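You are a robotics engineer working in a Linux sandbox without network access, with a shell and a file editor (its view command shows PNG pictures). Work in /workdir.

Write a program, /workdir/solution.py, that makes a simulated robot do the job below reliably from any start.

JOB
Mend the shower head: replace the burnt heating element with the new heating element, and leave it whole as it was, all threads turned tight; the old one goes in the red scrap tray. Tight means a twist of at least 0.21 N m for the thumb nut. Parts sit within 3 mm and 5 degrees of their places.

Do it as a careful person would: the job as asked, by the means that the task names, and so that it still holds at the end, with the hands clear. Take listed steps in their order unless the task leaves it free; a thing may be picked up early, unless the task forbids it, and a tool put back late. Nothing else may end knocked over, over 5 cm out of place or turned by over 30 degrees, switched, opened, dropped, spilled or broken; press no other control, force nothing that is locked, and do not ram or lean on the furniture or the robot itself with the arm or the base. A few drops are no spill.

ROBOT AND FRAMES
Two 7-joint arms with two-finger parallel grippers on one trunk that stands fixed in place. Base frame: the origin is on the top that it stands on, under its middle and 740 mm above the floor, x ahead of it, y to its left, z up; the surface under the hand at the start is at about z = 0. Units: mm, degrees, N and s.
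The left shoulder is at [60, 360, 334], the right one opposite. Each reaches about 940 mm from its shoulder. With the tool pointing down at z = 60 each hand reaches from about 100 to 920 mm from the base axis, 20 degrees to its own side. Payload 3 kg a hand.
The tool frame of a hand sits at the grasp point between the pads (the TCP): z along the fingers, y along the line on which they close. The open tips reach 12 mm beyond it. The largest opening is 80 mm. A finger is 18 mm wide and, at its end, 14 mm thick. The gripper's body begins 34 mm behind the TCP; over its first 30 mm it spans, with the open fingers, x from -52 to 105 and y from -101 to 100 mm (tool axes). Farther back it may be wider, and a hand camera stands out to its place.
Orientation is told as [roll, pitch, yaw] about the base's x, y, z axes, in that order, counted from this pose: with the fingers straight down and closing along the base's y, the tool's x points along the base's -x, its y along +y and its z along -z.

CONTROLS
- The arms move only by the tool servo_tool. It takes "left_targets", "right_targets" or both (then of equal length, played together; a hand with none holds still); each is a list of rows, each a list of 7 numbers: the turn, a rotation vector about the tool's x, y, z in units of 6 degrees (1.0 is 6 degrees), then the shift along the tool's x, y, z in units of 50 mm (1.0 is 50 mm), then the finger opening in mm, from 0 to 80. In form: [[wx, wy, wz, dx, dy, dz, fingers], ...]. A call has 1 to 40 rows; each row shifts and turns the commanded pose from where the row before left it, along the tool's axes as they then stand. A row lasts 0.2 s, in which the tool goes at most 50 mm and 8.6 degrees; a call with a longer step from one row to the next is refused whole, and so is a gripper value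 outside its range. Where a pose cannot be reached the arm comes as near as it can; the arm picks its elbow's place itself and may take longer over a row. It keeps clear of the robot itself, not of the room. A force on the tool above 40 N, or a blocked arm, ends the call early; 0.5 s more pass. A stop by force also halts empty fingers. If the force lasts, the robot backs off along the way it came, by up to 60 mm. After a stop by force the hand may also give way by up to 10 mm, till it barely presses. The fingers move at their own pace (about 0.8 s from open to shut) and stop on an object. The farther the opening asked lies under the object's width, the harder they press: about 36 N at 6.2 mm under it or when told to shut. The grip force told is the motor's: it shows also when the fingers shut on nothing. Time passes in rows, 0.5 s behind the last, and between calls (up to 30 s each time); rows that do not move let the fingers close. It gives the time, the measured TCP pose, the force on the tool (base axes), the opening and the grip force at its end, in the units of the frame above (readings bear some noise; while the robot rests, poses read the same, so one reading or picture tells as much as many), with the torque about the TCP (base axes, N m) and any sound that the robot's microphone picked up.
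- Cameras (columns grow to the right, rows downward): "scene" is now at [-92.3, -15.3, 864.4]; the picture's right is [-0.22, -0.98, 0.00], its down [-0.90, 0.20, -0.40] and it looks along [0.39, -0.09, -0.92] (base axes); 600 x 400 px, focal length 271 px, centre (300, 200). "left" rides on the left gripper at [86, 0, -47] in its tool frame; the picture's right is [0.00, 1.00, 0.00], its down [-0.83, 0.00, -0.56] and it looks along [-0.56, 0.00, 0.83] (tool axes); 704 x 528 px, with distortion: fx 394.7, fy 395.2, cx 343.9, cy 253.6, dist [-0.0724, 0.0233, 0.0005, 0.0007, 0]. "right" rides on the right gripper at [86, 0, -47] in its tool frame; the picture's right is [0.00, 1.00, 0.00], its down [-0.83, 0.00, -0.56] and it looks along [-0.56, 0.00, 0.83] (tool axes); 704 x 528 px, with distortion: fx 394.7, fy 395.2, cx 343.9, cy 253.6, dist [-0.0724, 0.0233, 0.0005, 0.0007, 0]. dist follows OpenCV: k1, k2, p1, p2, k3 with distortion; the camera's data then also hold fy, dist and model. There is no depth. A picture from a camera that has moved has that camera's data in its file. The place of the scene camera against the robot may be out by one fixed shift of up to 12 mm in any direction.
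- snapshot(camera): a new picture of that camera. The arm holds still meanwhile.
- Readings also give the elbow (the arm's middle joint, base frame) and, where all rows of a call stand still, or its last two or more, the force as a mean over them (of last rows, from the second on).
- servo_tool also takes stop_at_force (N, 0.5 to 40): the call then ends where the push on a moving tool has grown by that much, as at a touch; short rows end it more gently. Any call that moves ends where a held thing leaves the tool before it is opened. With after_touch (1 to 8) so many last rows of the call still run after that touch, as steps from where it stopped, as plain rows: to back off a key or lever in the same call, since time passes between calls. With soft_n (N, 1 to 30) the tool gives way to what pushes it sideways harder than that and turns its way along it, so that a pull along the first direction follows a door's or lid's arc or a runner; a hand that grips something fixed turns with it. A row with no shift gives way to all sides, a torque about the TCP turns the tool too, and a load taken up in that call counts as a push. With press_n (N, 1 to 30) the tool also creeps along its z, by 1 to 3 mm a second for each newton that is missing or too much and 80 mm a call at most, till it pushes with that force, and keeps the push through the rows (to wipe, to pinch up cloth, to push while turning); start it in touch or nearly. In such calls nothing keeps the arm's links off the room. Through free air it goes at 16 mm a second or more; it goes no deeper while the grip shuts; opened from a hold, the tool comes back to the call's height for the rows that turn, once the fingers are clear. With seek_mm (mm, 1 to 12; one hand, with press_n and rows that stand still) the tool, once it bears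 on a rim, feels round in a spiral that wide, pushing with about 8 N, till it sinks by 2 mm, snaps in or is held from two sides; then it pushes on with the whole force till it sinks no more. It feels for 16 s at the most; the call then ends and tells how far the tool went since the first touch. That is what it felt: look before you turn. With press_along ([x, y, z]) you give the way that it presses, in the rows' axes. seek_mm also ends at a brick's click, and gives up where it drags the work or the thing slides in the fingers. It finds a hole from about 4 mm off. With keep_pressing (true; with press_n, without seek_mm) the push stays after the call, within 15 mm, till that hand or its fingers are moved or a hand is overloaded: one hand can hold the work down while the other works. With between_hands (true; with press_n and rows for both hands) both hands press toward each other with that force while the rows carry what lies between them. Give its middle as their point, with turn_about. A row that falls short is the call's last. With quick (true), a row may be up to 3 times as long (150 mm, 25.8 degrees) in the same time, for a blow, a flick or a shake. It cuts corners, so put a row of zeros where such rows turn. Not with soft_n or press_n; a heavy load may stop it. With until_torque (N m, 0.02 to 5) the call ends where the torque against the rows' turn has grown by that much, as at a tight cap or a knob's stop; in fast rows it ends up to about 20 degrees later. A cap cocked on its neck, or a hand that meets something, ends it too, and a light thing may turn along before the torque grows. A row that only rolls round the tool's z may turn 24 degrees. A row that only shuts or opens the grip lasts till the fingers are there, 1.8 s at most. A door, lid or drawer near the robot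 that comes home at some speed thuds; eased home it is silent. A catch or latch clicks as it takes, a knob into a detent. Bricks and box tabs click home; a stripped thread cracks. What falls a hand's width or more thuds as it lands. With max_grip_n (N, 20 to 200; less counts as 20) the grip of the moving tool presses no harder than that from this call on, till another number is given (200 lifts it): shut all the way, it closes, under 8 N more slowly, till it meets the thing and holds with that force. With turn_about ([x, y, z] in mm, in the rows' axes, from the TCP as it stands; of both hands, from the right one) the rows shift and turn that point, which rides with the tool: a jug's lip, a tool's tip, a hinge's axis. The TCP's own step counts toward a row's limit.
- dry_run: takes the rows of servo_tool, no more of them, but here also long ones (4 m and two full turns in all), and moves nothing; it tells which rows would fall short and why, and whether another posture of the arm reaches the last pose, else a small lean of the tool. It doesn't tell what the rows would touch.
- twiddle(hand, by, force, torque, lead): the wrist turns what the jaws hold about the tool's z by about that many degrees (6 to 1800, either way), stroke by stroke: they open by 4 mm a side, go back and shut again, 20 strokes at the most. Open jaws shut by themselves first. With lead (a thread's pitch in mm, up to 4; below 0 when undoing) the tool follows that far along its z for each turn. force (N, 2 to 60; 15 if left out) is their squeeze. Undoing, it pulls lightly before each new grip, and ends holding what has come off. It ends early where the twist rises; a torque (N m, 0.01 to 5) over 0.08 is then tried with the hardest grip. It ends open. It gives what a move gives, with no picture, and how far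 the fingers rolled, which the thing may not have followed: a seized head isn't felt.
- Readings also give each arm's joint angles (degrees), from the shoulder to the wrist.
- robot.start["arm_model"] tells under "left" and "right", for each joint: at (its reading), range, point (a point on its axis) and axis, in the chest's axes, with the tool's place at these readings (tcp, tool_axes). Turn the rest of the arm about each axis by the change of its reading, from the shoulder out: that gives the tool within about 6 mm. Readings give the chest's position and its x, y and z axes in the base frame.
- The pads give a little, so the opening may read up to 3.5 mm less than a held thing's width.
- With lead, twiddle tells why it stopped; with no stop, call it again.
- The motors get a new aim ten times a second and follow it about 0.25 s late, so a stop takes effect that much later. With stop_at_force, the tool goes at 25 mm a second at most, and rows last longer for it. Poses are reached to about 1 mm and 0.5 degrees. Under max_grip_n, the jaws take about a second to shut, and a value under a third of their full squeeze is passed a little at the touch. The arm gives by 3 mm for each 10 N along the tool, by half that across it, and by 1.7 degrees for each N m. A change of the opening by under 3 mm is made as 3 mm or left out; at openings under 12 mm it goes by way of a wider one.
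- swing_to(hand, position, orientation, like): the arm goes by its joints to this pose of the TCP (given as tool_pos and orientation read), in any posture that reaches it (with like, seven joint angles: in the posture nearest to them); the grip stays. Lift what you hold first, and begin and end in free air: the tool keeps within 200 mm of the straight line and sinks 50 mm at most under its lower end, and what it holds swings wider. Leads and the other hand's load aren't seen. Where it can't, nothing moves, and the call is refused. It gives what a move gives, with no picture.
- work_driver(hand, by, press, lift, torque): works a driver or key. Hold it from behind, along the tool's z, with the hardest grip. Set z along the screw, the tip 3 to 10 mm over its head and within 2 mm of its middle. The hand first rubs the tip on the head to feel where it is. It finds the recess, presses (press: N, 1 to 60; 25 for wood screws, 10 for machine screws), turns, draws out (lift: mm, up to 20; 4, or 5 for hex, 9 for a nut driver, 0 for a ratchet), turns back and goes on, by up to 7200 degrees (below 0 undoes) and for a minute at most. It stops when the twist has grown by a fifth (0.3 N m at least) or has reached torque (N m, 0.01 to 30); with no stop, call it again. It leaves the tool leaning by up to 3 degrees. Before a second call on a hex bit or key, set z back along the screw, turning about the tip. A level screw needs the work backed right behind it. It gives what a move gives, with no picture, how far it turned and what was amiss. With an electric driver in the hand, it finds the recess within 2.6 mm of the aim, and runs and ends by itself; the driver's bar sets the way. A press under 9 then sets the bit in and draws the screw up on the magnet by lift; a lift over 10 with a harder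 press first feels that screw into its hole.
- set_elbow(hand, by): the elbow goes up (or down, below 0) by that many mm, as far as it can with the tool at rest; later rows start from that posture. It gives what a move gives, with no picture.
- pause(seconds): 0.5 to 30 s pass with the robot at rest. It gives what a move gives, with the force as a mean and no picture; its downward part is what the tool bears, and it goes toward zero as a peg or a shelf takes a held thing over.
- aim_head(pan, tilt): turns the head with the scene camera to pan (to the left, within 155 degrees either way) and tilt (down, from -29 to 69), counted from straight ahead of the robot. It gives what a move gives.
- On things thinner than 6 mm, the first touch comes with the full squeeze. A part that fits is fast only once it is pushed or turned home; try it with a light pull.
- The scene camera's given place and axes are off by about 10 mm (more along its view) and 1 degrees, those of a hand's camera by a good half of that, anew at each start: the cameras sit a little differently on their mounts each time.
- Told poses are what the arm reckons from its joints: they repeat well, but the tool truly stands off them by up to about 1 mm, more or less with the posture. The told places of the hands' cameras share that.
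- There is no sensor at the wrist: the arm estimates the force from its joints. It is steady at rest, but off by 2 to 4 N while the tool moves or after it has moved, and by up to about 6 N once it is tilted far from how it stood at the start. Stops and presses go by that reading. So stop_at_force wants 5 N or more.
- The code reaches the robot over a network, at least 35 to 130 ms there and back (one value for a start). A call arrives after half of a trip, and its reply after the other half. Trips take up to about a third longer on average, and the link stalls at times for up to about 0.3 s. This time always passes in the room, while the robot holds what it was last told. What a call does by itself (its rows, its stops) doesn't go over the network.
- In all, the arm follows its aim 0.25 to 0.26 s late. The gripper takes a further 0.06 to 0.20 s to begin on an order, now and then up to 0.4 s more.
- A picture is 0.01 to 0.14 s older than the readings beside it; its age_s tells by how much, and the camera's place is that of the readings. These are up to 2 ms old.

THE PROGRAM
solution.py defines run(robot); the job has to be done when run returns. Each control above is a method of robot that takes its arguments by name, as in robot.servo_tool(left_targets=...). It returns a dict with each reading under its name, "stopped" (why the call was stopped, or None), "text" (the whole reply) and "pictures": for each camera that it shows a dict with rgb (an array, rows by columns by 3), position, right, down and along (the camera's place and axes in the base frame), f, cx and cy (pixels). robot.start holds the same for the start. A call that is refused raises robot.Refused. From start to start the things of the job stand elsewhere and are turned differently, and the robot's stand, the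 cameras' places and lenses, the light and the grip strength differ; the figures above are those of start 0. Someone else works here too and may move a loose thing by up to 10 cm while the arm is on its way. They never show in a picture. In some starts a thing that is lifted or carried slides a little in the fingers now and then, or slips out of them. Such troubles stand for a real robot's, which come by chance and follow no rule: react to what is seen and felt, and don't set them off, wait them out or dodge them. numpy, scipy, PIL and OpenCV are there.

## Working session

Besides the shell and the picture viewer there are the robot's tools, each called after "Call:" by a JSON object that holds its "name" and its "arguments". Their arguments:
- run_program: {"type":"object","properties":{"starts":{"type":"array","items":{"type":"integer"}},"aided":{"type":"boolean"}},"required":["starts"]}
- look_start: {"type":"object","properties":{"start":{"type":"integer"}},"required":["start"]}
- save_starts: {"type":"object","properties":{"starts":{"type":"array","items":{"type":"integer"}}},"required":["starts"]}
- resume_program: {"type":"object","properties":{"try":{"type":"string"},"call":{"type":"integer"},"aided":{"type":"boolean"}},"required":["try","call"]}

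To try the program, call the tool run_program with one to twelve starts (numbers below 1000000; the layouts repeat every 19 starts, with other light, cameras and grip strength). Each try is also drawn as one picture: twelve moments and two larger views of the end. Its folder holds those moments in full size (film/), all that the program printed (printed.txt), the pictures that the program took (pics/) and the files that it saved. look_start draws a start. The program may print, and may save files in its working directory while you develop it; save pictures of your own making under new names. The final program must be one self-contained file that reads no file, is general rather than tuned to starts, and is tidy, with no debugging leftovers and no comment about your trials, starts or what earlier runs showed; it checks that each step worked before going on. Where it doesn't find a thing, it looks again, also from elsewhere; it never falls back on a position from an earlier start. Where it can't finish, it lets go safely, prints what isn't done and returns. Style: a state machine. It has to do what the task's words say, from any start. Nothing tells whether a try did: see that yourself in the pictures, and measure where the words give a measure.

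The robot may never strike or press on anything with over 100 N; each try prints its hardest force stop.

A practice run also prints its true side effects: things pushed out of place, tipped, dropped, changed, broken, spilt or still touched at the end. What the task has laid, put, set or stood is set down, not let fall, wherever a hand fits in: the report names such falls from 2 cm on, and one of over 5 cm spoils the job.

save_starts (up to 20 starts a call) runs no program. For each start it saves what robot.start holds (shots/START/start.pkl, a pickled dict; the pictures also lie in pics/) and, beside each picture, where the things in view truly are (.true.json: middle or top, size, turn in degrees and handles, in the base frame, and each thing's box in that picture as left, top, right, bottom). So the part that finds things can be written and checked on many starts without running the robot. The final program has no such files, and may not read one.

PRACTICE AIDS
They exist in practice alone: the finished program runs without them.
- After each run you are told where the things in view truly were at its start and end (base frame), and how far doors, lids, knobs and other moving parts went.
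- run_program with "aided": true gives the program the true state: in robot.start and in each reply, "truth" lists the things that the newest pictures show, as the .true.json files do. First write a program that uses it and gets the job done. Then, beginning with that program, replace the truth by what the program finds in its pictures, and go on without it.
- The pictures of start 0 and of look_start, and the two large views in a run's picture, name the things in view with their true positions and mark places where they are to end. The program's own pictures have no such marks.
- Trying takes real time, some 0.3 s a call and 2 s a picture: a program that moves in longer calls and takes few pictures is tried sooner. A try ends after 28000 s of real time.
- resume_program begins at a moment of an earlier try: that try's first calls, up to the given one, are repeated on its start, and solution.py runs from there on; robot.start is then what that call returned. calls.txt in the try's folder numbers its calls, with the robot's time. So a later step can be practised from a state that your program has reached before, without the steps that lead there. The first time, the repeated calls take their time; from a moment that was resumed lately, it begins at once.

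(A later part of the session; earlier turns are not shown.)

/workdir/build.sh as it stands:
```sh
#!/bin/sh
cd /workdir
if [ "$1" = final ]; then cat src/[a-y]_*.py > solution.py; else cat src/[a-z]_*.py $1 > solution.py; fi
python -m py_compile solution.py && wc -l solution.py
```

```bash
cd /workdir; cat src/z_debug.py dev/resume.py dev/audit.py dev/lg dev/inner.py
```

```text
# ------------------------------------------------------------------ DEBUG (not part of the final file)
import pickle as _pk, builtins as _bi, traceback as _tb, io as _io, zlib as _zl, base64 as _b64, time as _tm
np.set_printoptions(suppress=True, linewidth=200, precision=1)
_LOG = open('log.txt', 'w')
_D = dict(clock=0.0, n=0, calls=0, truth={}, job=None, rd={}, saved={}, resume=None)
_PARTS = {p.name: p for p in (CAP, NUT, SPRAY, FILTER, RING, CHAMBER, CORE, BURNT, ELEMENT)}
def log(*a): _bi.print('%6.1f #%d' % (_D['clock'], _D['calls']), *a, file=_LOG, flush=True)
def print(*a): log('PRINT', *a); _bi.print('%.0f' % _D['clock'], *a)
class _Spy:
    def __init__(s, robot): s._r = robot; s.start = robot.start; s.Refused = robot.Refused
    def __getattr__(s, name):
        def call(**k):
            _D['calls'] += 1
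            try: rep = getattr(s._r, name)(**k)
            except s.Refused as e: log('REFUSED', name, str(e)[:200]); raise
            _D['clock'] = rep.get('clock', _D['clock'])
            extra = ' / '.join(l for l in rep['text'].split('\n') if not l.startswith(('left_', 'right_', 'clock', 'chest', 'head pan')) and 'joints allow' not in l and 'stops so far' not in l and 'as much as was asked' not in l)[:160]
            if name == 'servo_tool':
                h = 'left' if 'left_targets' in k else 'right'; _D['rd'] = {a: b for a, b in rep.items() if a not in ('pictures', 'text', 'truth')}
                opts = {a: b for a, b in k.items() if 'targets' not in a and a != 'press_along'}
                log('   ', h[0], len(k[h + '_targets']), opts or '', 'p', rep[h + '_tool_pos'], 'o', rep[h + '_orientation'], 'F', rep[h + '_wrist_force'], 'Tz', rep[h + '_ft_torque'][2], 'gap', rep[h + '_finger_gap'], extra)
            elif name == 'swing_to':
                h = k['hand']; log('    swing', h[0], rep[h + '_tool_pos'], rep[h + '_joint angles'], extra)
            elif name == 'dry_run':
                if 'every row is in reach' not in rep['text']: log('    dry', list(k)[0][0], extra)
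            elif name == 'snapshot':
                _D['n'] += 1; cam = k['camera']; job = _D['job']
                t = rep.get('truth') or []
                if isinstance(t, dict): t = t.get('things', t)
                _D['truth'] = {x['name']: x for x in t}
                mount = job.scene_mount if cam == 'scene' else job.arms[cam == 'right'].mount
                pic = dict(rep['pictures'][cam]); pic['rgb'] = cv2.imencode('.png', np.asarray(pic['rgb']))[1]
                name_ = 'my%03d_%s_%s_%s' % (_D['n'], cam, _D.get('state'), job.move.part.name.replace(' ', '-') if job.move else '')
                _pk.dump(dict(pic=pic, truth=t, rd=_D['rd'], mount=np.array(mount), heads=[a.head for a in job.arms]), open(name_ + '.pkl', 'wb'))
                log('    snap', name_)
            return rep
        return call
def _true(part):
    t = _D['truth'].get({ELEMENT: 'heating element', CORE: 'heating chamber'}.get(part, part.name))
    return t and 'TRUE %s foot %s tilt %s' % (t['centre'], t['foot_top_z'][0], t['tilt'])
class _P(_pk.Pickler):
    def persistent_id(s, o):
        if isinstance(o, Part): return ('part', o.name)
        if isinstance(o, _Spy): return ('robot',)
        if isinstance(o, Enum): return ('enum', type(o).__name__, o.name)
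        if isinstance(o, type) and globals().get(o.__name__) is o and o.__module__ == __name__: return ('cls', o.__name__)
        if isinstance(o, Bench): return ('bench',)
        if isinstance(o, dict) and 'text' in o: return ('reply', {a: b for a, b in o.items() if a not in ('pictures', 'truth', 'text')})
def _save(job, name):
    b = _io.BytesIO(); _P(b, 4).dump(job)
    with open('states.pk', 'ab') as f:
        if job.world and _D.get('bench') is not job.world.bench:
            _D['bench'] = job.world.bench; _pk.dump(('bench', 0, _zl.compress(_pk.dumps(job.world.bench.__dict__))), f)
        _pk.dump((name, _D['calls'], b.getvalue()), f)
def _load(robot, blob):
    name, calls, data, bench = _pk.loads(_b64.b64decode(blob))
    class U(_pk.Unpickler):
        def persistent_load(s, i):
            if i[0] == 'part': return _PARTS[i[1]]
            if i[0] == 'robot': return robot
            if i[0] == 'enum': return globals()[i[1]][i[2]]
            if i[0] == 'cls': return globals()[i[1]]
            if i[0] == 'reply': return dict(i[1], text='')
            b = Bench.__new__(Bench); b.__dict__.update(_pk.loads(_zl.decompress(bench))); return b
    _D['calls'] = calls
    return U(_io.BytesIO(data)).load(), State[name.upper()]
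def _state(name):
    f = getattr(Job, name)
    def g(self):
        if _D['resume']:
            s, _D['resume'] = _D['resume'], None
            return s
        _D['state'] = name; _D['job'] = self; log(name.upper(), self.move.part.name if self.move else '')
        _save(self, name); t0 = _tm.process_time()
        nxt = f(self)
        if name == 'choose' and nxt is State.APPROACH:
            m = self.move; log('  move', m.part.name, m.goal.name, m.arm.side, m.grasp.at, m.arm.polar(m.grasp)[4:], '->', m.release.at, m.arm.polar(m.release)[4:], 'cost %d cpu %.1f' % (m.cost, _tm.process_time() - t0))
        if name == 'calibrate': log('  cal', self.rough_head, [(a.mount.round(2).tolist(), a.head) for a in self.arms])
        return nxt
    setattr(Job, name, g)
for _s in State:
    if _s is not State.END: _state(_s.name.lower())
def _spy(name, fmt):
    f = globals()[name]
    def g(*a, **k):
        out = f(*a, **k); log('  ', name, fmt(a, out)); return out
    globals()[name] = g

_best = best_of
def best_of(sightings, *a):
    S = list(sightings); part = S and max(S, key=lambda s: s.score).part; shown = []
    for s in sorted(S, key=lambda s: -s.score):
        if len(shown) < 2 and all(math.dist(s.pose.at, o.pose.at) > 3 for o in shown): shown.append(s)
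    log('   best', part and part.name[-12:], ' | '.join('%s lean %.0f %.2f' % (s.pose(s.part.middle), s.pose.lean, s.score) for s in shown), part and _true(part))
    return _best(S, *a)
_BLOB = None
def run(robot):
    try:
        if _BLOB:
            job, _D['resume'] = _load(_Spy(robot), _BLOB); job.run()
        else: Job(_Spy(robot)).run()
    except Exception: print(_tb.format_exc()[-900:])
#!/usr/bin/env python
# resume.py RUN START [clock-or-state-index]: without index lists states; with call number builds solution.py resuming there
import sys, pickle, base64, os
f = open('/workdir/runs/%s_start%s/states.pk' % tuple(sys.argv[1:3]), 'rb'); S = []; bench = None
try:
    while True:
        n, c, d = pickle.load(f)
        if n == 'bench': bench = d
        else: S.append((n, c, d, bench))
except EOFError: pass
if len(sys.argv) < 4: print(' '.join('%s:%d' % s[:2] for s in S)); sys.exit()
s = [s for s in S if s[1] == int(sys.argv[3])][0]
open('/tmp/blob.py', 'w').write('_BLOB = %r\n' % base64.b64encode(pickle.dumps(s)) + (open(sys.argv[4]).read() if len(sys.argv) > 4 else ''))
print('resume at', s[:2]); os.system('/workdir/build.sh /tmp/blob.py')
import sys,re,glob,os,pickle
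for run in sys.argv[1:]:
  for d in sorted(glob.glob('/workdir/runs/%s_start*'%run),key=lambda d:int(d.split('start')[1])):
    L=open(d+'/log.txt').read().split('\n'); out=[]; goal=None; state=None; tz=[]; ev=[]; last=''
    for i,l in enumerate(L):
        if '  move ' in l: goal='ROD' in l; name=l.split('  move ')[1].split(' ROD')[0]
        m=re.match(r'\s*[\d.]+ #\d+ ([A-Z_]{3,}) ',l)
        if m and m[1]!='PRINT':
            if state=='SCREW' and m[1]=='LET_GO': out.append('Tz%.2f'%(tz[-1]))
            state=m[1]
        if ' Tz ' in l: tz.append(float(l.split(' Tz ')[1].split()[0])); last=l
        if ' snap my' in l: pic=l.split(' snap ')[1].strip()
        if state=='CHECK_RING' and ' best ' in l:
            at=[float(x) for x in re.search(r'\[(.*?)\]',l)[1].split()]; p=[float(x) for x in re.search(r'p \[(.*?)\]',last)[1].split(',')]
            out.append('(off %.1f)'%((at[0]-p[0])**2+(at[1]-p[1])**2)**.5)
        if state=='LET_GO' and goal and ' best ' in l:
            t=re.search(r'TRUE \[(.*?)\] foot (\S+) tilt (\S+)',l); out.append('%s/%s'%(t[2].replace('.0',''),t[3]) if t else '?')
            if 'with its' in name:
                r=[t for t in pickle.load(open(d+'/'+pic+'.pkl','rb'))['truth'] if t['name']=='seal ring']
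                out.append('ring%d/%s'%(r[0]['foot_top_z'][0],r[0]['tilt']) if r else 'ring?')
        if 'heard: snap' in l and state in('PRESS','FIT'): out.append('snap')
        if 'crack' in l: ev.append('CRACK '+l[:8])
        if 'leant on' in l: ev.append('LEAN '+l[:8])
        if 'PRINT' in l and 'mended' not in l:
            nxt=next((x for x in L[i:] if ' best ' in x and 'TRUE' in x),'')
            ev.append('\n      %s [%s] at %s -> %s'%(l.split('PRINT')[1][:60]+l[:7],state,(re.search(r'p (\[.*?\])',last) or 'xx')[1],nxt.split('TRUE')[-1]))
    print(os.path.basename(d),*out,*ev)
#!/bin/sh
# lg run start from to : log lines between two clock times
awk -v a=$3 -v b=$4 '$1+0>=a && $1+0<=b' /workdir/runs/$1_start$2/log.txt | grep -v "snap my" | sed -e 's/heating chamber with its seal ring/core/; s/new heating element/element/; s/stop_at_force/saf/; s/the commanded pose is now the measured one//; s/  */ /g; s/, /,/g' | cut -c1-${5:-210}
import sys; sys.path.insert(0,'/workdir/dev')
from lib import *
run=sys.argv[1]; heads=dict((int(a.split(':')[0]),[float(x) for x in a.split(':')[1].split(',')]) for a in sys.argv[2:])
rows=[]
for s,h in heads.items():
    names=sorted(os.path.basename(f)[:-4] for f in glob.glob('/workdir/runs/%s_start%d/pics/*.png'%(run,s)))
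    got=[]
    for n,nx in zip(names,names[1:]):
        if 'scene' in n or 'scene' not in nx or int(n[:3])<60: continue
        v=ldp(run,s,n,M0[n.split('_')[1]])
        # tcp from the camera pose
        cam=Pose(np.array([86.,0,-47]),Rotation.from_matrix(np.array([[0,1,0],[-.83,0,-.56],[-.56,0,.83]]).T).as_matrix())
        tcp=(v.told@cam.inverse()).at
        if math.dist(tcp[:2],h)<10: got.append((n,v,tcp))
    print(s,[(n,int(t[2]-75)) for n,v,t in got])
    ims=[]
    for n,v,t in got[-7:]:
        c=v.pixels(np.array([*h,t[2]-75-8])); r=62*v.focal[0]/np.linalg.norm(np.array([*h,t[2]-83])-v.camera.at)
        if t[2]-75>160: r*=0.55
        size=170; k=size/(2*r); A=np.array([[k,0,size/2-k*c[0]],[0,k,size/2-k*c[1]]])
        im=cv2.rotate(cv2.warpAffine(np.ascontiguousarray(v.rgb[:,:,::-1]),A,(size,size),flags=cv2.INTER_AREA),cv2.ROTATE_180)
        cv2.putText(im,'%d %s'%(s,n[:3]),(3,12),0,0.42,(255,255,0)); ims.append(im)
    while len(ims)<7: ims.append(np.zeros((170,170,3),np.uint8))
    rows+=ims
sheet(rows[:42],7,'a')
if len(rows)>42: sheet(rows[42:],7,'b')
```

```bash
cd /workdir; python dev/resume.py 087 104 | tr ' ' '\n' | awk -F: '$2>=270 && $2<=340' | tr '\n' ' '; echo; python dev/resume.py 087 104 315
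```

```text
choose:271 approach:272 grasp:274 carry:277 fit:280 let_go:285 look_round:288 choose:294 approach:295 grasp:297 carry:300 check_ring:303 fit:304 let_go:312 look_round:315 choose:321 search:321 
1807 solution.py
resume at ('look_round', 315)
```

Call:
{"name": "resume_program", "arguments": {"try": "087_start104", "call": 315, "aided": true}}

```text
start 104: the program ran to its end; ended at 1196 s after 394 calls; force stops 0; side effects: none; picture: runs/088_start104/film.png
truly, at the start (base frame, mm): heating element middle [319.0, 299.0, 21.0], turned 25.0 degrees; spray head middle [220.0, 40.0, 120.0], turned -90.0 degrees; thumb nut middle [220.0, 40.0, 158.0], turned -90.0 degrees; end cap middle [220.0, 40.0, 175.0], turned -90.0 degrees; scrap top [270.0, -260.0, 4.0], turned -90.0 degrees; putty tin middle [590.0, -480.0, 146.0], turned -90.0 degrees; washer tin middle [590.0, 500.0, 159.0], turned -90.0 degrees; shower leaflet middle [529.0, 11.0, 133.0], turned -92.0 degrees
truly, at the end (base frame, mm): filter screen middle [220.0, 40.0, 126.0], turned 109.0 degrees; spray head middle [220.0, 41.0, 120.0], turned -89.0 degrees; thumb nut middle [220.0, 40.0, 158.0], turned -18.0 degrees; end cap middle [220.0, 40.0, 175.0], turned -68.0 degrees; burnt heating element middle [261.0, -255.0, 25.0], turned -105.0 degrees; scrap top [270.0, -260.0, 4.0], turned -90.0 degrees
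1196 The shower head is mended, and the burnt element lies in the scrap tray.
```

```bash
cd /workdir; python dev/audit.py 088; grep -v "^ *[0-9.]* #[0-9]*     [lr] " runs/088_start104/log.txt | grep -v "snap my" | cut -c1-200 | head -70
```

```text
088_start104 62/0 109/0 118/0 88/0 Tz0.47 152/0 snap 166/0
   0.0 #315 LOOK_ROUND heating chamber with its seal ring
 553.5 #320     swing r [380.2, -359.7, 540.1] [0.1, -40.4, 0.0, 124.9, -0.2, 95.6, 0.1] 
 553.5 #321 CHOOSE 
 553.5 #321 SEARCH 
 558.5 #325    best ts seal ring [219.  41.  90.] lean 0 0.59 | [250.8  49.7  66. ] lean 90 0.39 TRUE [220.0, 41.0, 86.0] foot 62.0 tilt 0
 565.6 #328     swing r [379.4, -360.0, 539.4] [0.3, -40.7, -0.2, 125.2, -0.1, 95.4, 0.1] 
 570.9 #331    best ts seal ring [ 249.1 -293.7   27.5] lean 90 0.61 | [219.  41.  90.] lean 0 0.59 TRUE [220.0, 41.0, 86.0] foot 62.0 tilt 0
 574.7 #334    best ts seal ring [ 294.8 -226.1   27.5] lean 90 0.62 | [ 249.1 -293.7   27.5] lean 90 0.61 TRUE [220.0, 41.0, 86.0] foot 62.0 tilt 0
 582.3 #337     swing l [379.6, 360.2, 539.3] [-0.6, -40.5, 0.4, 125.1, 0.2, 95.5, -0.2] 
 586.5 #340    best ts seal ring [ 294.8 -226.1   27.5] lean 90 0.62 | [ 249.1 -293.7   27.5] lean 90 0.61 TRUE [220.0, 41.0, 86.0] foot 62.0 tilt 0
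 593.7 #343     swing r [379.4, -360.2, 539.5] [0.5, -40.5, -0.4, 125.0, -0.1, 95.6, -0.1] 
 593.7 #344     dry l left hand would fall short: row 8, 9, 10, 11 (row 8: the arm would meet the other arm; short by 21.0 mm and 2.0 degrees; no clear posture reaches the last pose 
 593.7 #345     dry l left hand would fall short: row 9, 10, 11 (row 9: the arm would meet the other arm; short by 89.0 mm and 8.0 degrees; no clear posture reaches the last pose fro
 597.4 #348    best ts seal ring [ 294.8 -226.1   27.5] lean 90 0.62 | [ 249.1 -293.7   27.5] lean 90 0.61 TRUE [220.0, 41.0, 86.0] foot 62.0 tilt 0
 602.0 #351     swing r [380.0, -360.1, 540.0] [-0.2, -40.6, 0.0, 125.1, 0.2, 95.4, 0.0] 
 602.0 #352     dry l left hand would fall short: row 10 (row 10: the arm would meet the other arm; short by 97.0 mm and 9.0 degrees; no clear posture reaches the last pose from here
 607.1 #355    best ts seal ring [ 294.8 -226.1   27.5] lean 90 0.62 | [ 249.1 -293.7   27.5] lean 90 0.61 TRUE [220.0, 41.0, 86.0] foot 62.0 tilt 0
 614.6 #358     swing l [379.7, 360.3, 540.2] [-0.4, -40.5, 0.3, 125.0, 0.0, 95.5, -0.2] 
 618.6 #361    best ting chamber [219.3  40.9  85.6] lean 0 0.87 | [ 294.8 -226.1   27.5] lean 90 0.62 TRUE [220.0, 41.0, 86.0] foot 62.0 tilt 0
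 618.6 #362     dry r right hand would fall short: row 4 (row 4: the arm would meet the other arm; short by 111.0 mm and 2.0 degrees; no clear posture reaches the last pose from here
 622.9 #365    best ting chamber [219.3  40.9  85.6] lean 0 0.87 | [ 294.8 -226.1   27.5] lean 90 0.62 TRUE [220.0, 41.0, 86.0] foot 62.0 tilt 0
 622.9 #366     dry r right hand would fall short: row 3, 4 (row 3: the arm would meet the other arm; short by 170.0 mm and 1.0 degrees; no clear posture reaches the last pose from h
 630.4 #369     swing r [379.7, -360.0, 539.8] [-0.2, -40.6, 0.1, 125.1, 0.0, 95.4, 0.1] 
 634.2 #372    best ting chamber [219.3  40.9  85.6] lean 0 0.87 | [ 294.8 -226.1   27.5] lean 90 0.62 TRUE [220.0, 41.0, 86.0] foot 62.0 tilt 0
 639.1 #375     swing l [380.2, 360.1, 539.7] [-0.4, -40.4, 0.3, 124.9, 0.1, 95.6, -0.1] 
 642.1 #378    best ting chamber [219.3  40.9  85.6] lean 0 0.87 | [ 294.8 -226.1   27.5] lean 90 0.62 TRUE [220.0, 41.0, 86.0] foot 62.0 tilt 0
 645.9 #381    best ting chamber [219.3  40.9  85.6] lean 0 0.87 | [ 294.8 -226.1   27.5] lean 90 0.62 TRUE [220.0, 41.0, 86.0] foot 62.0 tilt 0
 651.5 #384     swing r [379.6, -360.3, 540.2] [0.0, -40.4, -0.1, 124.9, 0.1, 95.7, -0.3] 
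 655.3 #387    best ting chamber [218.2  41.9  85.2] lean 0 0.96 | [ 294.8 -226.1   27.5] lean 90 0.62 TRUE [220.0, 41.0, 86.0] foot 62.0 tilt 0
 655.3 #387    best ting chamber [218.2  41.9  85.2] lean 0 0.96 | [ 294.8 -226.1   27.5] lean 90 0.62 TRUE [220.0, 41.0, 86.0] foot 62.0 tilt 0
 655.3 #387 CHOOSE 
 660.9 #390     swing l [380.1, 360.3, 539.8] [-0.4, -40.5, 0.2, 125.0, 0.3, 95.4, -0.3] 
 660.9 #390 SEARCH 
 665.4 #394    best seal ring [217.8  36.6 175.2] lean 55 1.08 | [216.9  34.7 176.7] lean 23 0.86 TRUE [219.0, 35.0, 176.0] foot 157.0 tilt 55
 665.4 #394    best seal ring [217.8  36.6 175.2] lean 55 1.08 | [216.9  34.7 176.7] lean 23 0.86 TRUE [219.0, 35.0, 176.0] foot 157.0 tilt 55
 665.4 #394 CHOOSE 
 671.3 #397     swing r [379.4, -360.3, 540.2] [0.2, -40.7, -0.1, 125.1, -0.2, 95.4, 0.1] 
 671.3 #398     dry r right hand would fall short: row 16, 17, 18, 19, 20 (row 16: the arm would meet the other arm; short by 55.0 mm and 26.0 degrees; no clear posture reaches the l
 671.3 #400     dry r right hand would fall short: row 10, 11, 12 (row 10: the arm would meet the other arm; short by 74.0 mm and 11.0 degrees; no clear posture reaches the last pose
 671.3 #401     dry r right hand would fall short: row 16, 17, 18, 19, 20 (row 16: the arm would meet the other arm; short by 46.0 mm and 20.0 degrees; no clear posture reaches the l
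 671.3 #403     dry r right hand would fall short: row 10, 11, 12 (row 10: the arm would meet the other arm; short by 19.0 mm and 2.0 degrees; no clear posture reaches the last pose 
 671.3 #404     dry r right hand would fall short: row 16, 17, 18, 19, 20 (row 16: the arm would meet the other arm; short by 41.0 mm and 23.0 degrees; no clear posture reaches the l
 671.3 #406     dry r right hand would fall short: row 10, 11, 12 (row 10: the arm would meet the other arm; short by 53.0 mm and 9.0 degrees; no clear posture reaches the last pose 
 671.3 #407     dry r right hand would fall short: row 17, 18, 19 (row 17: the arm would meet the robot's body; short by 29.0 mm and 0.0 degrees; another posture of the arm reaches t
 671.3 #409     dry r right hand would fall short: row 11, 12 (row 11: the arm would meet the robot's body; short by 22.0 mm and 0.0 degrees; no clear posture reaches the last pose f
 671.3 #410     dry r right hand would fall short: row 16, 17, 18, 19, 20 (row 16: the arm would meet the other arm; short by 60.0 mm and 34.0 degrees; no clear posture reaches the l
 671.3 #412     dry r right hand would fall short: row 10, 11, 12 (row 10: the arm would meet the other arm; short by 103.0 mm and 19.0 degrees; no clear posture reaches the last pos
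 671.3 #413   move seal ring BENCH left [217.8  36.6 180.2] [-25.  142.9] -> [290.  440.   15.2] [50. 30.] cost 666 cpu 0.6
 671.3 #413 APPROACH seal ring
 678.2 #415    best seal ring [218.3  37.2 175.2] lean 55 1.17 | [217.6  35.  176.5] lean 34 0.97 TRUE [219.0, 35.0, 176.0] foot 157.0 tilt 55
 678.2 #415 GRASP seal ring
 685.9 #418 CARRY seal ring
 693.5 #421 SET_DOWN seal ring
 706.7 #424 LET_GO seal ring
 709.7 #427    best seal ring [281.6 434.2   4.5] lean 0 1.26 | [282.8 434.2  19. ] lean 90 0.66 TRUE [282.0, 434.0, 5.0] foot 0.0 tilt 0
 709.7 #427 LOOK_ROUND seal ring
 716.7 #432     swing l [380.0, 359.9, 539.7] [0.1, -40.4, 0.1, 124.9, -0.2, 95.5, 0.1] 
 716.7 #433 CHOOSE 
 716.7 #434   move heating chamber BENCH right [218.2  41.9  98.7] [47.  0.] -> [190. 240.  37.] [ 47. -75.] cost 248 cpu 0.5
 716.7 #434 APPROACH heating chamber
 722.7 #436    best ting chamber [218.7  41.6  85.7] lean 0 0.78 | [196.1  89.6  23.5] lean 90 0.43 TRUE [220.0, 41.0, 86.0] foot 62.0 tilt 0
 722.7 #436 GRASP heating chamber
 730.9 #439 CARRY heating chamber
 737.9 #442 SET_DOWN heating chamber
 750.8 #445 LET_GO heating chamber
 753.9 #448    best ting chamber [189.7 239.8  23.5] lean 0 0.90 | [189.6 239.8  23.5] lean 180 0.83 TRUE [191.0, 240.0, 24.0] foot 0.0 tilt 0
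 753.9 #448 LOOK_ROUND heating chamber
 763.0 #453     swing r [380.3, -360.0, 539.4] [0.2, -40.5, -0.1, 125.1, -0.1, 95.3, -0.2] 
 763.0 #454 CHOOSE 
 763.0 #455   move heating chamber ROD right [189.7 239.8  37. ] [ 47. -70.] -> [219.   40.4  99. ] [47.  0.] cost 243 cpu 0.1
```

```bash
cd /workdir; python dev/resume.py 087 104 294
```

```text
1807 solution.py
resume at ('choose', 294)
```

Call:
{"name": "resume_program", "arguments": {"try": "087_start104", "call": 294, "aided": true}}

```text
start 104: the program ran to its end; ended at 640 s after 85 calls; force stops 0; side effects: none; picture: runs/089_start104/film.png
truly, at the start (base frame, mm): heating element middle [319.0, 299.0, 21.0], turned 25.0 degrees; spray head middle [220.0, 40.0, 120.0], turned -90.0 degrees; thumb nut middle [220.0, 40.0, 158.0], turned -90.0 degrees; end cap middle [220.0, 40.0, 175.0], turned -90.0 degrees; scrap top [270.0, -260.0, 4.0], turned -90.0 degrees; putty tin middle [590.0, -480.0, 146.0], turned -90.0 degrees; washer tin middle [590.0, 500.0, 159.0], turned -90.0 degrees; shower leaflet middle [529.0, 11.0, 133.0], turned -92.0 degrees
truly, at the end (base frame, mm): heating chamber middle [219.0, 40.0, 86.0], turned -89.0 degrees; seal ring middle [446.0, 302.0, 18.0], turned 40.0 degrees; filter screen middle [170.0, -139.0, 8.0], turned 156.0 degrees; spray head middle [390.0, -520.0, 32.0], turned 176.0 degrees; thumb nut middle [291.0, 221.0, 6.0], turned 46.0 degrees; end cap middle [349.0, -99.0, 9.0], turned -159.0 degrees; burnt heating element middle [261.0, -255.0, 25.0], turned -105.0 degrees; scrap top [270.0, -260.0, 4.0], turned -90.0 degrees
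625 seal ring: it slipped out of the fingers
640 no hand can get at the seal ring
640 Given up: no hand can get at the seal ring.
640 Not in the head: seal ring, filter screen, spray head, thumb nut, end cap
```

```bash
cd /workdir; dev/lg 089 104 0 700 200 | head -90
```

```text
 0.0 #294 CHOOSE 
 0.0 #295 move core ROD right [184.8 239.6 37. ] [ 47. -75.] -> [219. 40.4 99. ] [47. 0.] cost 247 cpu 0.1
 0.0 #295 APPROACH core
 493.6 #296 r 29 p [185.0,240.4,113.3] o [0.3,47.2,3.4] F [-1.7,-0.6,0.1] Tz 0.15 gap 64.0 
 493.6 #297 best ts seal ring [184.9 239.7 28. ] lean 0 0.78 | [188.3 241.4 28. ] lean 180 0.70 TRUE [189.0,241.0,24.0] foot 0.0 tilt 0
 493.6 #297 CHOOSE core
 496.4 #299 r 5 p [185.8,240.4,226.3] o [0.3,47.1,3.3] F [-1.4,1.1,0.4] Tz 0.07 gap 64.0 
 501.9 #301 r 23 p [379.4,-360.7,540.6] o [0.2,0.0,-0.1] F [-1.3,0.0,0.6] Tz 0.05 gap 79.9 
 502.7 #302 swing r [379.6,-360.3,540.5] [-0.5,-40.5,0.3,124.9,0.3,95.6,-0.2] 
 502.7 #303 dry l left hand would fall short: row 7,8,9,10,11,12,13,14 (row 7: the arm would meet the robot's body; short by 5.0 mm and 1.0 degrees; another posture of the
 502.7 #304 dry l left hand would fall short: row 7,8,9 (row 7: the arm would meet the robot's body; short by 5.0 mm and 1.0 degrees; no clear posture reaches the last pose fro
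 502.7 #305 dry l left hand would fall short: row 8,9,10,11,12,14,15,16,17,18,19,20,21,22 (row 8: joint 2,4 at its end (1 is at the shoulder); short by 51.0 mm and 
 502.7 #306 dry l left hand would fall short: row 8,9 (row 8: joint 2,4 at its end (1 is at the shoulder); short by 51.0 mm and 0.0 degrees; no clear posture reaches the last p
 502.7 #307 dry l left hand would fall short: row 7,8,9,10,11,12,13,14,15,16,17,18,19,20,21,22 (row 7: the arm would meet the robot's body; short by 15.0 mm and 1.
 502.7 #308 dry l left hand would fall short: row 7,8,9 (row 7: the arm would meet the robot's body; short by 15.0 mm and 1.0 degrees; no clear posture reaches the last pose fr
 502.7 #309 dry l left hand would fall short: row 8,9,10,11,12,14,15,16,17,18,19,20,21,22 (row 8: joint 2,4 at its end (1 is at the shoulder); short by 71.0 mm and 
 502.7 #310 dry l left hand would fall short: row 8,9 (row 8: joint 2,4 at its end (1 is at the shoulder); short by 71.0 mm and 0.0 degrees; no clear posture reaches the last p
 502.7 #311 dry l left hand would fall short: row 8,9,10,11,12,13,14,15,16,17,18,19,20,21,22 (row 8: joint 2,4 at its end (1 is at the shoulder); short by 71.0 mm 
 502.7 #312 dry l left hand would fall short: row 8,9 (row 8: joint 2,4 at its end (1 is at the shoulder); short by 71.0 mm and 0.0 degrees; no clear posture reaches the last p
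 502.7 #313 move seal ring BENCH left [184.9 239.7 63.5] [32. 0.] -> [330. 440. 16.5] [32. 15.] cost 1100 cpu 11.4
 502.7 #313 APPROACH seal ring
 520.0 #314 l 17 p [185.4,240.3,138.2] o [-0.2,32.3,-43.8] F [0.0,2.6,-2.2] Tz 0.24 gap 55.1 
 520.0 #315 best seal ring [185.1 239.5 51.5] lean 0 1.28 | [183. 240.4 66. ] lean 90 0.66 TRUE [186.0,239.0,52.0] foot 47.0 tilt 0
 520.0 #315 GRASP seal ring
 524.5 #316 l 17 {'saf': 10} p [184.9,239.1,74.3] o [-0.1,31.6,-43.9] F [0.0,2.7,-2.8] Tz 0.25 gap 55.1 
 526.3 #317 l 6 {'saf': 10} p [184.9,239.9,64.5] o [-0.2,31.6,-43.8] F [0.0,2.7,-3.8] Tz 0.36 gap 55.1 
 528.1 #318 l 1 {'max_grip_n': 200} p [185.0,239.8,64.4] o [0.3,31.8,-43.7] F [-0.1,2.7,-3.9] Tz 0.34 gap 31.3 
 528.1 #318 CARRY seal ring
 529.9 #319 l 6 p [185.0,239.4,76.1] o [0.3,31.9,-43.7] F [0.1,1.8,-4.5] Tz 0.26 gap 31.3 
 531.0 #320 l 2 p [185.0,239.4,76.1] o [0.3,31.8,-43.7] F [-0.1,1.8,-4.5] Tz 0.26 gap 31.3 
 534.1 #321 l 12 p [329.6,440.5,75.7] o [0.1,32.1,31.5] F [0.8,3.5,-3.2] Tz 0.23 gap 31.3 
 534.1 #321 SET_DOWN seal ring
 537.2 #322 l 12 {'saf': 8} p [329.4,439.2,32.2] o [0.1,32.0,31.4] F [-0.2,3.3,-3.2] Tz 0.12 gap 31.3 
 539.7 #323 l 14 {'saf': 6.0} p [330.0,439.5,17.5] o [0.1,32.0,31.4] F [0.4,2.6,-3.0] Tz 0.22 gap 31.3 
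 539.7 #323 LET_GO seal ring
 541.0 #324 l 1 p [330.0,439.5,17.5] o [0.1,32.0,31.4] F [0.4,2.6,-2.9] Tz 0.23 gap 55.4 
 542.9 #325 l 6 p [329.6,439.1,92.4] o [0.1,32.0,31.5] F [0.1,3.0,-3.2] Tz 0.21 gap 55.4 
 542.9 #326 best seal ring [329.9 440.1 4.5] lean 0 1.23 | [328.3 440.3 19. ] lean 90 0.63 TRUE [331.0,440.0,5.0] foot 0.0 tilt 0
 542.9 #326 LOOK_ROUND seal ring
 545.1 #328 l 5 p [330.0,439.9,224.9] o [0.1,31.9,31.4] F [0.4,2.1,-3.7] Tz 0.09 gap 55.4 
 547.9 #330 l 10 p [378.6,360.9,540.2] o [-0.2,0.0,0.2] F [0.5,0.2,-1.4] Tz 0.05 gap 79.9 
 549.9 #331 swing l [379.8,359.9,540.3] [0.1,-40.4,-0.1,124.8,0.0,95.7,0.2] 
 549.9 #332 CHOOSE 
 549.9 #333 move heating chamber ROD right [184.9 239.7 37. ] [ 47. -75.] -> [219. 40.4 99. ] [47. 0.] cost 247 cpu 0.1
 549.9 #333 APPROACH heating chamber
 557.1 #334 r 29 p [184.5,240.9,113.8] o [0.5,47.0,3.7] F [-1.8,0.8,1.1] Tz 0.41 gap 64.0 
 557.1 #335 best ting chamber [188.3 241.5 23.5] lean 0 0.90 | [188.3 241.5 23.5] lean 180 0.81 TRUE [189.0,241.0,24.0] foot 0.0 tilt 0
 557.1 #335 GRASP heating chamber
 562.0 #336 r 17 {'saf': 10} p [188.9,241.2,47.9] o [0.0,47.0,3.0] F [-1.3,0.6,1.0] Tz -0.07 gap 64.0 
 563.9 #337 r 6 {'saf': 10} p [189.4,241.3,38.0] o [0.0,47.0,3.0] F [-2.3,0.4,1.1] Tz 0.11 gap 64.0 
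 565.7 #338 r 1 {'max_grip_n': 200} p [189.4,241.3,37.9] o [0.0,47.0,3.0] F [-2.2,0.6,1.1] Tz 0.13 gap 46.2 
 565.7 #338 CARRY heating chamber
 567.5 #339 r 6 p [188.7,241.2,49.8] o [0.0,47.0,3.0] F [-1.4,0.8,0.5] Tz 0.11 gap 46.2 
 570.4 #340 r 11 p [189.1,241.3,227.8] o [0.0,47.0,3.0] F [-0.9,-0.6,1.4] Tz 0.02 gap 46.2 
 573.2 #341 r 11 p [219.8,40.0,227.4] o [0.0,46.9,68.1] F [-1.1,-0.3,0.1] Tz 0.18 gap 46.2 
 573.2 #341 FIT heating chamber
 574.7 #342 r 4 p [219.5,41.1,223.9] o [0.1,47.0,68.5] F [-0.7,0.1,0.4] Tz 0.15 gap 46.2 
 583.3 #343 r 40 {'saf': 6.0} p [219.3,40.7,147.1] o [0.1,47.0,68.5] F [-1.4,-0.6,2.2] Tz 0.24 gap 46.2 
 584.7 #344 r 27 {'saf': 6.0} p [219.3,40.7,144.4] o [0.1,47.0,68.5] F [-1.2,0.1,2.4] Tz 0.2 gap 46.2 
 591.7 #345 r 3 {'press_n': 8,'seek_mm': 4} p [219.2,40.4,99.7] o [0.0,46.9,68.5] F [-0.2,-0.5,2.6] Tz 0.28 gap 46.2 the right tool went since the first touch: [-0.3,-0.3,-44.5] / stopped in row 3 (ri
 593.2 #346 r 4 p [219.2,40.2,101.9] o [0.1,47.0,68.5] F [-0.5,-0.3,2.0] Tz 0.23 gap 46.2 
 594.5 #347 r 6 {'saf': 6.0} p [219.2,40.2,99.7] o [0.0,47.0,68.5] F [-0.5,-0.2,3.0] Tz 0.24 gap 46.2 
 594.5 #347 LET_GO heating chamber
 595.6 #348 r 1 p [219.1,40.2,99.6] o [0.0,47.0,68.5] F [-0.5,-0.2,2.3] Tz 0.25 gap 64.3 
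 597.5 #349 r 6 p [219.0,40.3,174.9] o [0.1,46.9,68.5] F [-0.8,0.1,1.5] Tz 0.17 gap 64.3 
 597.5 #350 best ting chamber [218.5 41. 85.7] lean 0 0.78 | [202.4 93.2 23.5] lean 90 0.47 TRUE [219.0,40.0,86.0] foot 62.0 tilt 0
 597.5 #350 LOOK_ROUND heating chamber
 599.5 #352 r 4 p [219.0,40.6,225.2] o [0.0,46.9,68.5] F [-0.8,0.0,2.7] Tz 0.19 gap 64.3 
 603.6 #354 r 16 p [378.3,-360.2,541.6] o [-0.2,0.0,-0.2] F [-1.2,0.7,-0.3] Tz 0.07 gap 79.9 
 604.6 #355 swing r [380.1,-359.9,539.8] [0.1,-40.4,0.0,124.9,-0.1,95.5,0.2] 
 604.6 #356 CHOOSE 
 604.6 #357 move seal ring ROD left [329.9 440.1 16.5] [47. 60.] -> [219. 40.4 125.5] [47. 0.] cost 479 cpu 0.1
 604.6 #357 APPROACH seal ring
 610.1 #358 l 20 p [328.2,439.1,91.5] o [-0.1,47.2,76.3] F [-0.8,1.2,-0.9] Tz 0.28 gap 55.1 
 610.1 #359 best seal ring [330.2 439.9 4.5] lean 0 1.30 | [330.5 440.1 19. ] lean 90 0.67 TRUE [331.0,440.0,5.0] foot 0.0 tilt 0
 610.1 #359 GRASP seal ring
 614.7 #360 l 17 {'saf': 10} p [330.4,439.3,26.8] o [0.0,47.1,76.4] F [-1.0,0.5,-1.5] Tz 0.17 gap 55.1 
 616.6 #361 l 6 {'saf': 10} p [329.8,439.0,17.0] o [0.0,47.1,76.4] F [-1.4,0.6,-1.4] Tz 0.15 gap 55.1 
 617.8 #362 l 1 {'max_grip_n': 200} p [329.8,439.1,17.1] o [0.0,47.1,76.8] F [-1.1,0.6,-1.5] Tz 0.15 gap 30.8 
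 617.8 #362 CARRY seal ring
 619.7 #363 l 6 p [329.7,438.9,28.7] o [-0.1,47.1,76.8] F [-0.8,1.4,-2.1] Tz 0.17 gap 31.1 
 622.6 #364 l 11 p [330.2,439.0,207.1] o [0.0,47.1,76.8] F [-0.9,2.1,-0.8] Tz 0.27 gap 31.1 
 625.3 #365 l 20 p [348.1,216.3,207.1] o [0.3,47.0,1.8] F [0.5,4.4,-4.3] Tz 0.43 gap 0.0 heard: thud / stopped in row 11 (left hand): the held thing left the tool; 
 625.3 #365 PRINT seal ring: it slipped out of the fingers
 625.3 #365 BACK_OFF seal ring
 626.7 #366 l 1 p [348.0,216.1,207.0] o [0.2,47.0,1.7] F [0.5,4.1,-4.0] Tz 0.4 gap 54.8 
 626.7 #366 LOOK_ROUND seal ring
 628.4 #368 l 4 p [347.6,216.0,225.1] o [0.2,47.0,1.7] F [0.5,4.2,-4.0] Tz 0.34 gap 54.8 
 631.2 #370 l 10 p [380.4,360.4,540.6] o [-0.1,0.2,0.1] F [1.5,0.9,-1.8] Tz 0.14 gap 79.9 
 632.1 #371 swing l [380.8,359.9,539.7] [0.0,-40.2,0.0,124.8,0.0,95.7,0.1] 
```

View /workdir/runs/089_start104/film.png

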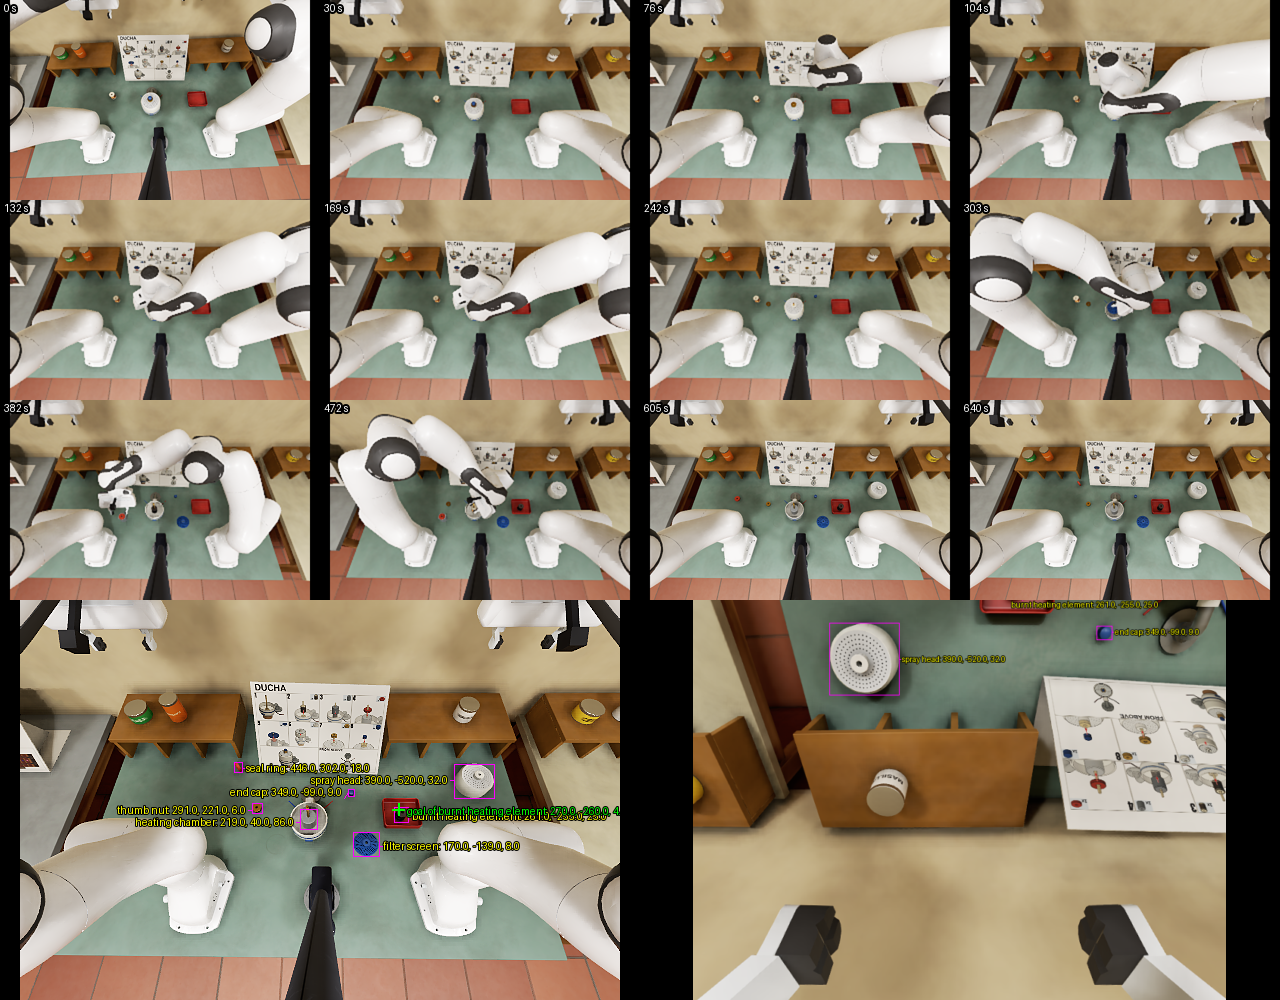

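```bash
cd /workdir; dev/lg 089 104 632 700 220; ls runs/089_start104/ runs/089_start104/pics | tail -40; cat dev/lib.py; cat dev/x_reach.py | head -60
```

```text
 632.1 #371 swing l [380.8,359.9,539.7] [0.0,-40.2,0.0,124.8,0.0,95.7,0.1] 
 632.1 #372 CHOOSE 
 632.1 #372 SEARCH 
 635.7 #375 l 11 p [348.2,216.3,249.2] o [0.1,30.0,-26.6] F [0.3,2.4,-2.6] Tz 0.3 gap 79.9 
 635.7 #376 best seal ring [444.6 302.3 19. ] lean 90 0.95 | [421.6 290. 66. ] lean 90 0.81 TRUE [446.0,302.0,18.0] foot -7.0 tilt 90
 635.7 #376 best seal ring [444.6 302.3 19. ] lean 90 0.95 | [421.6 290. 66. ] lean 90 0.81 TRUE [446.0,302.0,18.0] foot -7.0 tilt 90
 635.7 #376 CHOOSE 
 639.1 #378 l 10 p [379.4,360.8,540.4] o [-0.2,-0.1,0.1] F [0.7,0.9,-1.7] Tz -0.03 gap 79.9 
 639.9 #379 swing l [379.5,360.5,539.9] [0.2,-40.6,-0.2,125.1,0.0,95.5,0.1] 
 639.9 #379 PRINT no hand can get at the seal ring
 639.9 #379 GIVE_UP 
 639.9 #379 PRINT Given up: no hand can get at the seal ring.
 639.9 #379 PRINT Not in the head: seal ring,filter screen,spray head,thumb nut,end cap
my002_left_approach_seal-ring.pkl
my003_left_let_go_seal-ring.pkl
my004_scene_look_round_.pkl
my005_right_approach_heating-chamber.pkl
my006_right_let_go_heating-chamber.pkl
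my007_scene_look_round_.pkl
my008_left_approach_seal-ring.pkl
my009_scene_look_round_.pkl
my010_scene_search_.pkl
my011_left_search_.pkl
pics
printed.txt
solution.py
states.pk

runs/089_start104/pics:
335_scene.json
335_scene.png
338_right.json
338_right.png
357_left.json
357_left.png
368_left.json
368_left.png
375_scene.json
375_scene.png
378_right.json
378_right.png
394_right.json
394_right.png
400_scene.json
400_scene.png
403_left.json
403_left.png
416_scene.json
416_scene.png
417_scene.json
417_scene.png
420_left.json
420_left.png
import glob, pickle, os, numpy as np, cv2
np.set_printoptions(suppress=True, linewidth=160, precision=2)
for f in sorted(glob.glob('/workdir/src/[a-y]_*.py')): exec(compile(open(f).read(), f, 'exec'))
def ld(f, mount=None):
    f = sorted(glob.glob(f))[0]; d = pickle.load(open(f, 'rb'))
    if d['pic']['rgb'].ndim < 3: d['pic']['rgb'] = cv2.imdecode(d['pic']['rgb'], 1)
    if mount is None: mount = d['mount'] if 'mount' in d else M0['left' if '_left_' in f else 'right']
    v = View(d['pic'], mount); v.T = {t['name']: t for t in d['truth'] or []}; v.rd = d['rd']; v.f = f; v.heads = d.get('heads')
    return v
M0 = {'left': np.array([-0.06,0.27,0.39,-4.19,1.91,-0.98]), 'right': np.array([-0.31,0.19,-0.06,-5.26,2.2,-5.82])}
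def draw(v, items, size=380, pad=1.5, text=''):
    part, pose = items[0]
    c = v.pixels(pose(part.height / 2 * UP)); r = max(12, pad * max(part.radius, part.height/2) * v.focal[0] / np.linalg.norm(pose(part.height / 2 * UP) - v.camera.at))
    s = size / (2 * r); A = np.array([[s, 0, size / 2 - s * c[0]], [0, s, size / 2 - s * c[1]]])
    im = cv2.warpAffine(np.ascontiguousarray(v.rgb[:, :, ::-1]), A, (size, size), flags=cv2.INTER_CUBIC)
    for k, (part, pose) in enumerate(items):
        for p in drawn_edges(v, part, pose)[1]:
            cv2.circle(im, tuple(int(a) for a in (A @ [p[0], p[1], 1]) * 4), 5, [(255, 0, 255), (0, 255, 255)][k % 2], -1, cv2.LINE_AA, 2)
    if v.rgb.shape[1] == 704: im = cv2.rotate(im, cv2.ROTATE_180)
    cv2.putText(im, text, (3, 14), 0, 0.45, (255, 255, 0))
    return im
def sheet(ims, cols, name='a'):
    ims = list(ims)
    while len(ims) % cols: ims.append(np.zeros_like(ims[0]))
    cv2.imwrite('/workdir/view/%s.png' % name, np.vstack([np.hstack(ims[i:i + cols]) for i in range(0, len(ims), cols)]))
import json
def ldp(run, start, name, mount=np.zeros(6)):
    b = '/workdir/runs/%s_start%s/pics/%s' % (run, start, name); p = json.load(open(b + '.json')); p['rgb'] = cv2.imread(b + '.png')[:, :, ::-1].copy()
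    v = View(p, mount); v.f = b; return v

def run(robot):
    rb = _Spy(robot); job = _D['job'] = Job(rb)
    rb.aim_head(pan=0, tilt=65); v = job.overview()
    E = np.array(_D['truth']['heating element']['centre']) * LEVEL; H = np.array(_D['truth']['spray head']['centre']) * LEVEL
    v.camera = v.camera.shifted(H - find_head(v)); tray = find_tray(v, BENCH_MIDDLE, 600)
    w = World(job.arms, Bench(v, H, [(E, 18), (tray.at, 70)], [a.shoulder for a in job.arms]), H, tray)
    sky = w.skyline(ELEMENT, Place.BENCH)
    log('OUT', E, H)
    for arm in job.arms:
        for tilt in (-12, 0, 25, 47):
            a = b = ''
            for sw in range(-135, 136, 15):
                p = arm.stance(E + 36 * UP, tilt, sw)
                a += '#' if arm.can_reach(at_height(p, 225), p) else '.'
                b += {0: '#', 1: '+', 2: '-', np.inf: '.'}[w.bench.crowding(sky, hand_points(p.at[None], p.axes[None], 52, arm.shoulder))[0]]
            log('OUT', arm.side[0], '%2d' % tilt, 'reach', a, 'room', b)
```

```bash
cd /workdir; python - <<'E'
import cv2
im=cv2.imread('runs/089_start104/pics/420_left.png'); cv2.imwrite('view/a.png',cv2.rotate(im,cv2.ROTATE_180))
E
cat dev/dead.py dev/drop2.py | head -120
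```

```text
exec(open('/workdir/dev/st.py').read())
def dead(run,start,part,lean,step=20):
    job=load(run,start,'choose',0); w=job.world; i=w.mended.index(part); w.stack=w.mended[:i]; w.loose={}; w.margin=0.0
    v=ld('/workdir/runs/%s_start%s/my*scene_map*'%(run,start)); v.remount(job.scene_mount); w.bench=Bench(v,w.head,[(w.tray.at,70),(np.array(v.T['heating element']['centre']),18)],[a.shoulder for a in w.arms])
    P=level_grid(w.head+[20,0,0],200,260,step); out=np.full(P.shape[:2],np.nan); sk=w.skyline(part)
    for ij in np.ndindex(out.shape):
        p=P[ij]
        if not w.bench.is_open(p) or math.dist(p,w.head)<40 or w.place_of(p) is not Place.BENCH: continue
        ok=[]
        for h in (range(7,180,30) if lean else [0]):
            pose=part.resting(p,lean,h)
            ok.append(any(w.grasps(a,g,sk,pose) for g in LAST(w,part,pose) for a in w.arms))
        out[ij]=np.mean(ok)
    im=np.dstack([np.where(np.isnan(out),90,0),np.nan_to_num(out)*160,np.nan_to_num(1-out)*255]).astype(np.uint8)[::-1,::-1]
    im=cv2.resize(im,None,fx=10,fy=10,interpolation=cv2.INTER_NEAREST)
    cv2.putText(im,'%s %s %d: %.2f'%(start,part.name[-3:],lean,np.nanmean(out)),(3,14),0,0.45,(255,255,255))
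    return im
LAST=lambda w,part,pose: w.any_grips(part,pose)
if __name__=='__main__':
    sheet([dead('073',s,p,l) for s in (98,103) for p,l in ((CAP,0),(CAP,90),(NUT,0),(ELEMENT,90))],4,sys.argv[1])

# practice probe: let parts go as they are lifted from the bench or just before they are set down, to try the recovery
PATIENCE = 40
_P_DROP = {'end cap': 1, 'thumb nut': 1, 'new heating element': 0.7, 'heating chamber with its seal ring': 0.6}
_carry0 = Job.carry
def _carry(self):
    if 'rng' not in _D: _D['rng'] = np.random.default_rng(int(abs(self.robot.start['left_tool_pos'][0] * 10 + self.robot.start['right_tool_pos'][1] * 1000))); _D['dropped'] = Counter()
    rng, move = _D['rng'], self.move; arm = move.arm
    if _D['resume'] or move.goal is not Place.ROD or _D['dropped'][move.part] >= 1: return _carry0(self)
    _D['dropped'][move.part] += 1
    if rng.random() > _P_DROP.get(move.part.name, 0): return _carry0(self)
    arm.go(arm.aim.shifted(rng.uniform(30, 90) * UP), pace=25)
    tilt = arm.polar(arm.aim)[4]; swivel = arm.polar(arm.aim)[5]
    with suppress(Blocked): arm.go(arm.stance(arm.aim.at, tilt + rng.uniform(10, 45) * (1 if tilt < 20 else -1), swivel))
    arm.holding = None; arm.open(move.grip.width + 8)
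    self.robot.pause(seconds=2)
    self.robot.snapshot(camera='scene')
    print('DROP', move.part.name[-12:], arm.pose.at.round(), _true(move.part))
    raise Dropped()
Job.carry = _carry
```

View /workdir/view/a.png

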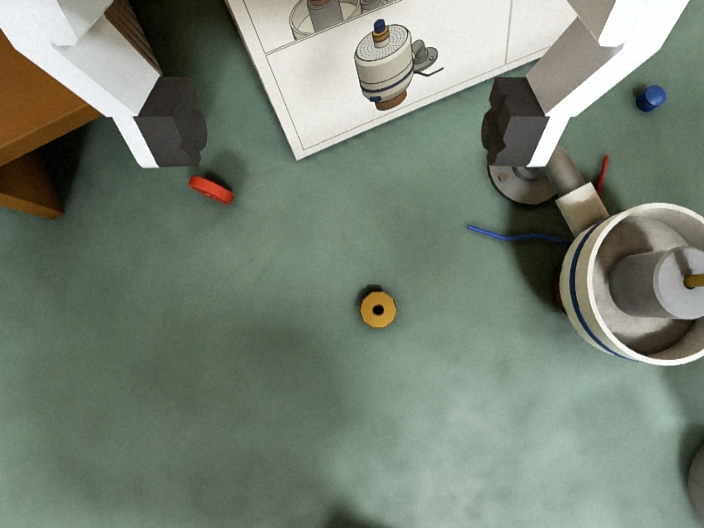

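```bash
cd /workdir; cat dev/st.py; grep -h "PRINT" runs/0[6-8]*/log.txt | grep -i "given up" | sed 's/.*PRINT//' | sort | uniq -c
```

```text
exec(open('/workdir/dev/lib.py').read())
import io,zlib,sys,time
def states(run,start):
    f=open('/workdir/runs/%s_start%s/states.pk'%(run,start),'rb'); S=[]; bench=None
    try:
        while True:
            n,c,d=pickle.load(f)
            if n=='bench': bench=d
            else: S.append((n,c,d,bench))
    except EOFError: return S
PARTS={p.name:p for p in (CAP,NUT,SPRAY,FILTER,RING,CHAMBER,CORE,BURNT,ELEMENT)}
def load(run,start,name='choose',k=-1):
    n,c,data,bench=[s for s in states(run,start) if s[0]==name or s[1]==name][k]
    class U(pickle.Unpickler):
        def persistent_load(s,i):
            if i[0]=='part': return PARTS[i[1]]
            if i[0]=='robot': return None
            if i[0]=='enum': return globals()[i[1]][i[2]]
            if i[0]=='cls': return globals()[i[1]]
            if i[0]=='reply': return dict(i[1],text='')
            b=Bench.__new__(Bench); b.__dict__.update(pickle.loads(zlib.decompress(bench))); return b
    return U(io.BytesIO(data)).load()
def why(job,part):
    w=job.world; pose=w.loose[part]; print(part.name,pose(part.middle),'lean %.0f'%pose.lean,'heading %.0f'%math.degrees(math.atan2(pose.axes[1,2],pose.axes[0,2])))
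    for w.margin in MARGINS:
        sk=w.skyline(part)
        for arm in w.arms:
            G=w.grips(part,pose,Place.BENCH)+w.any_grips(part,pose)
            print(' ',w.margin,arm.side,[(g.first,g.skew,g.sweep) for g in G if w.grasps(arm,g,sk,pose)])
      1  Given up: no hand can get at the seal ring.
      1  Given up: no hand can get at the spray head.
      1  Given up: the heating chamber does not go to its place.
```

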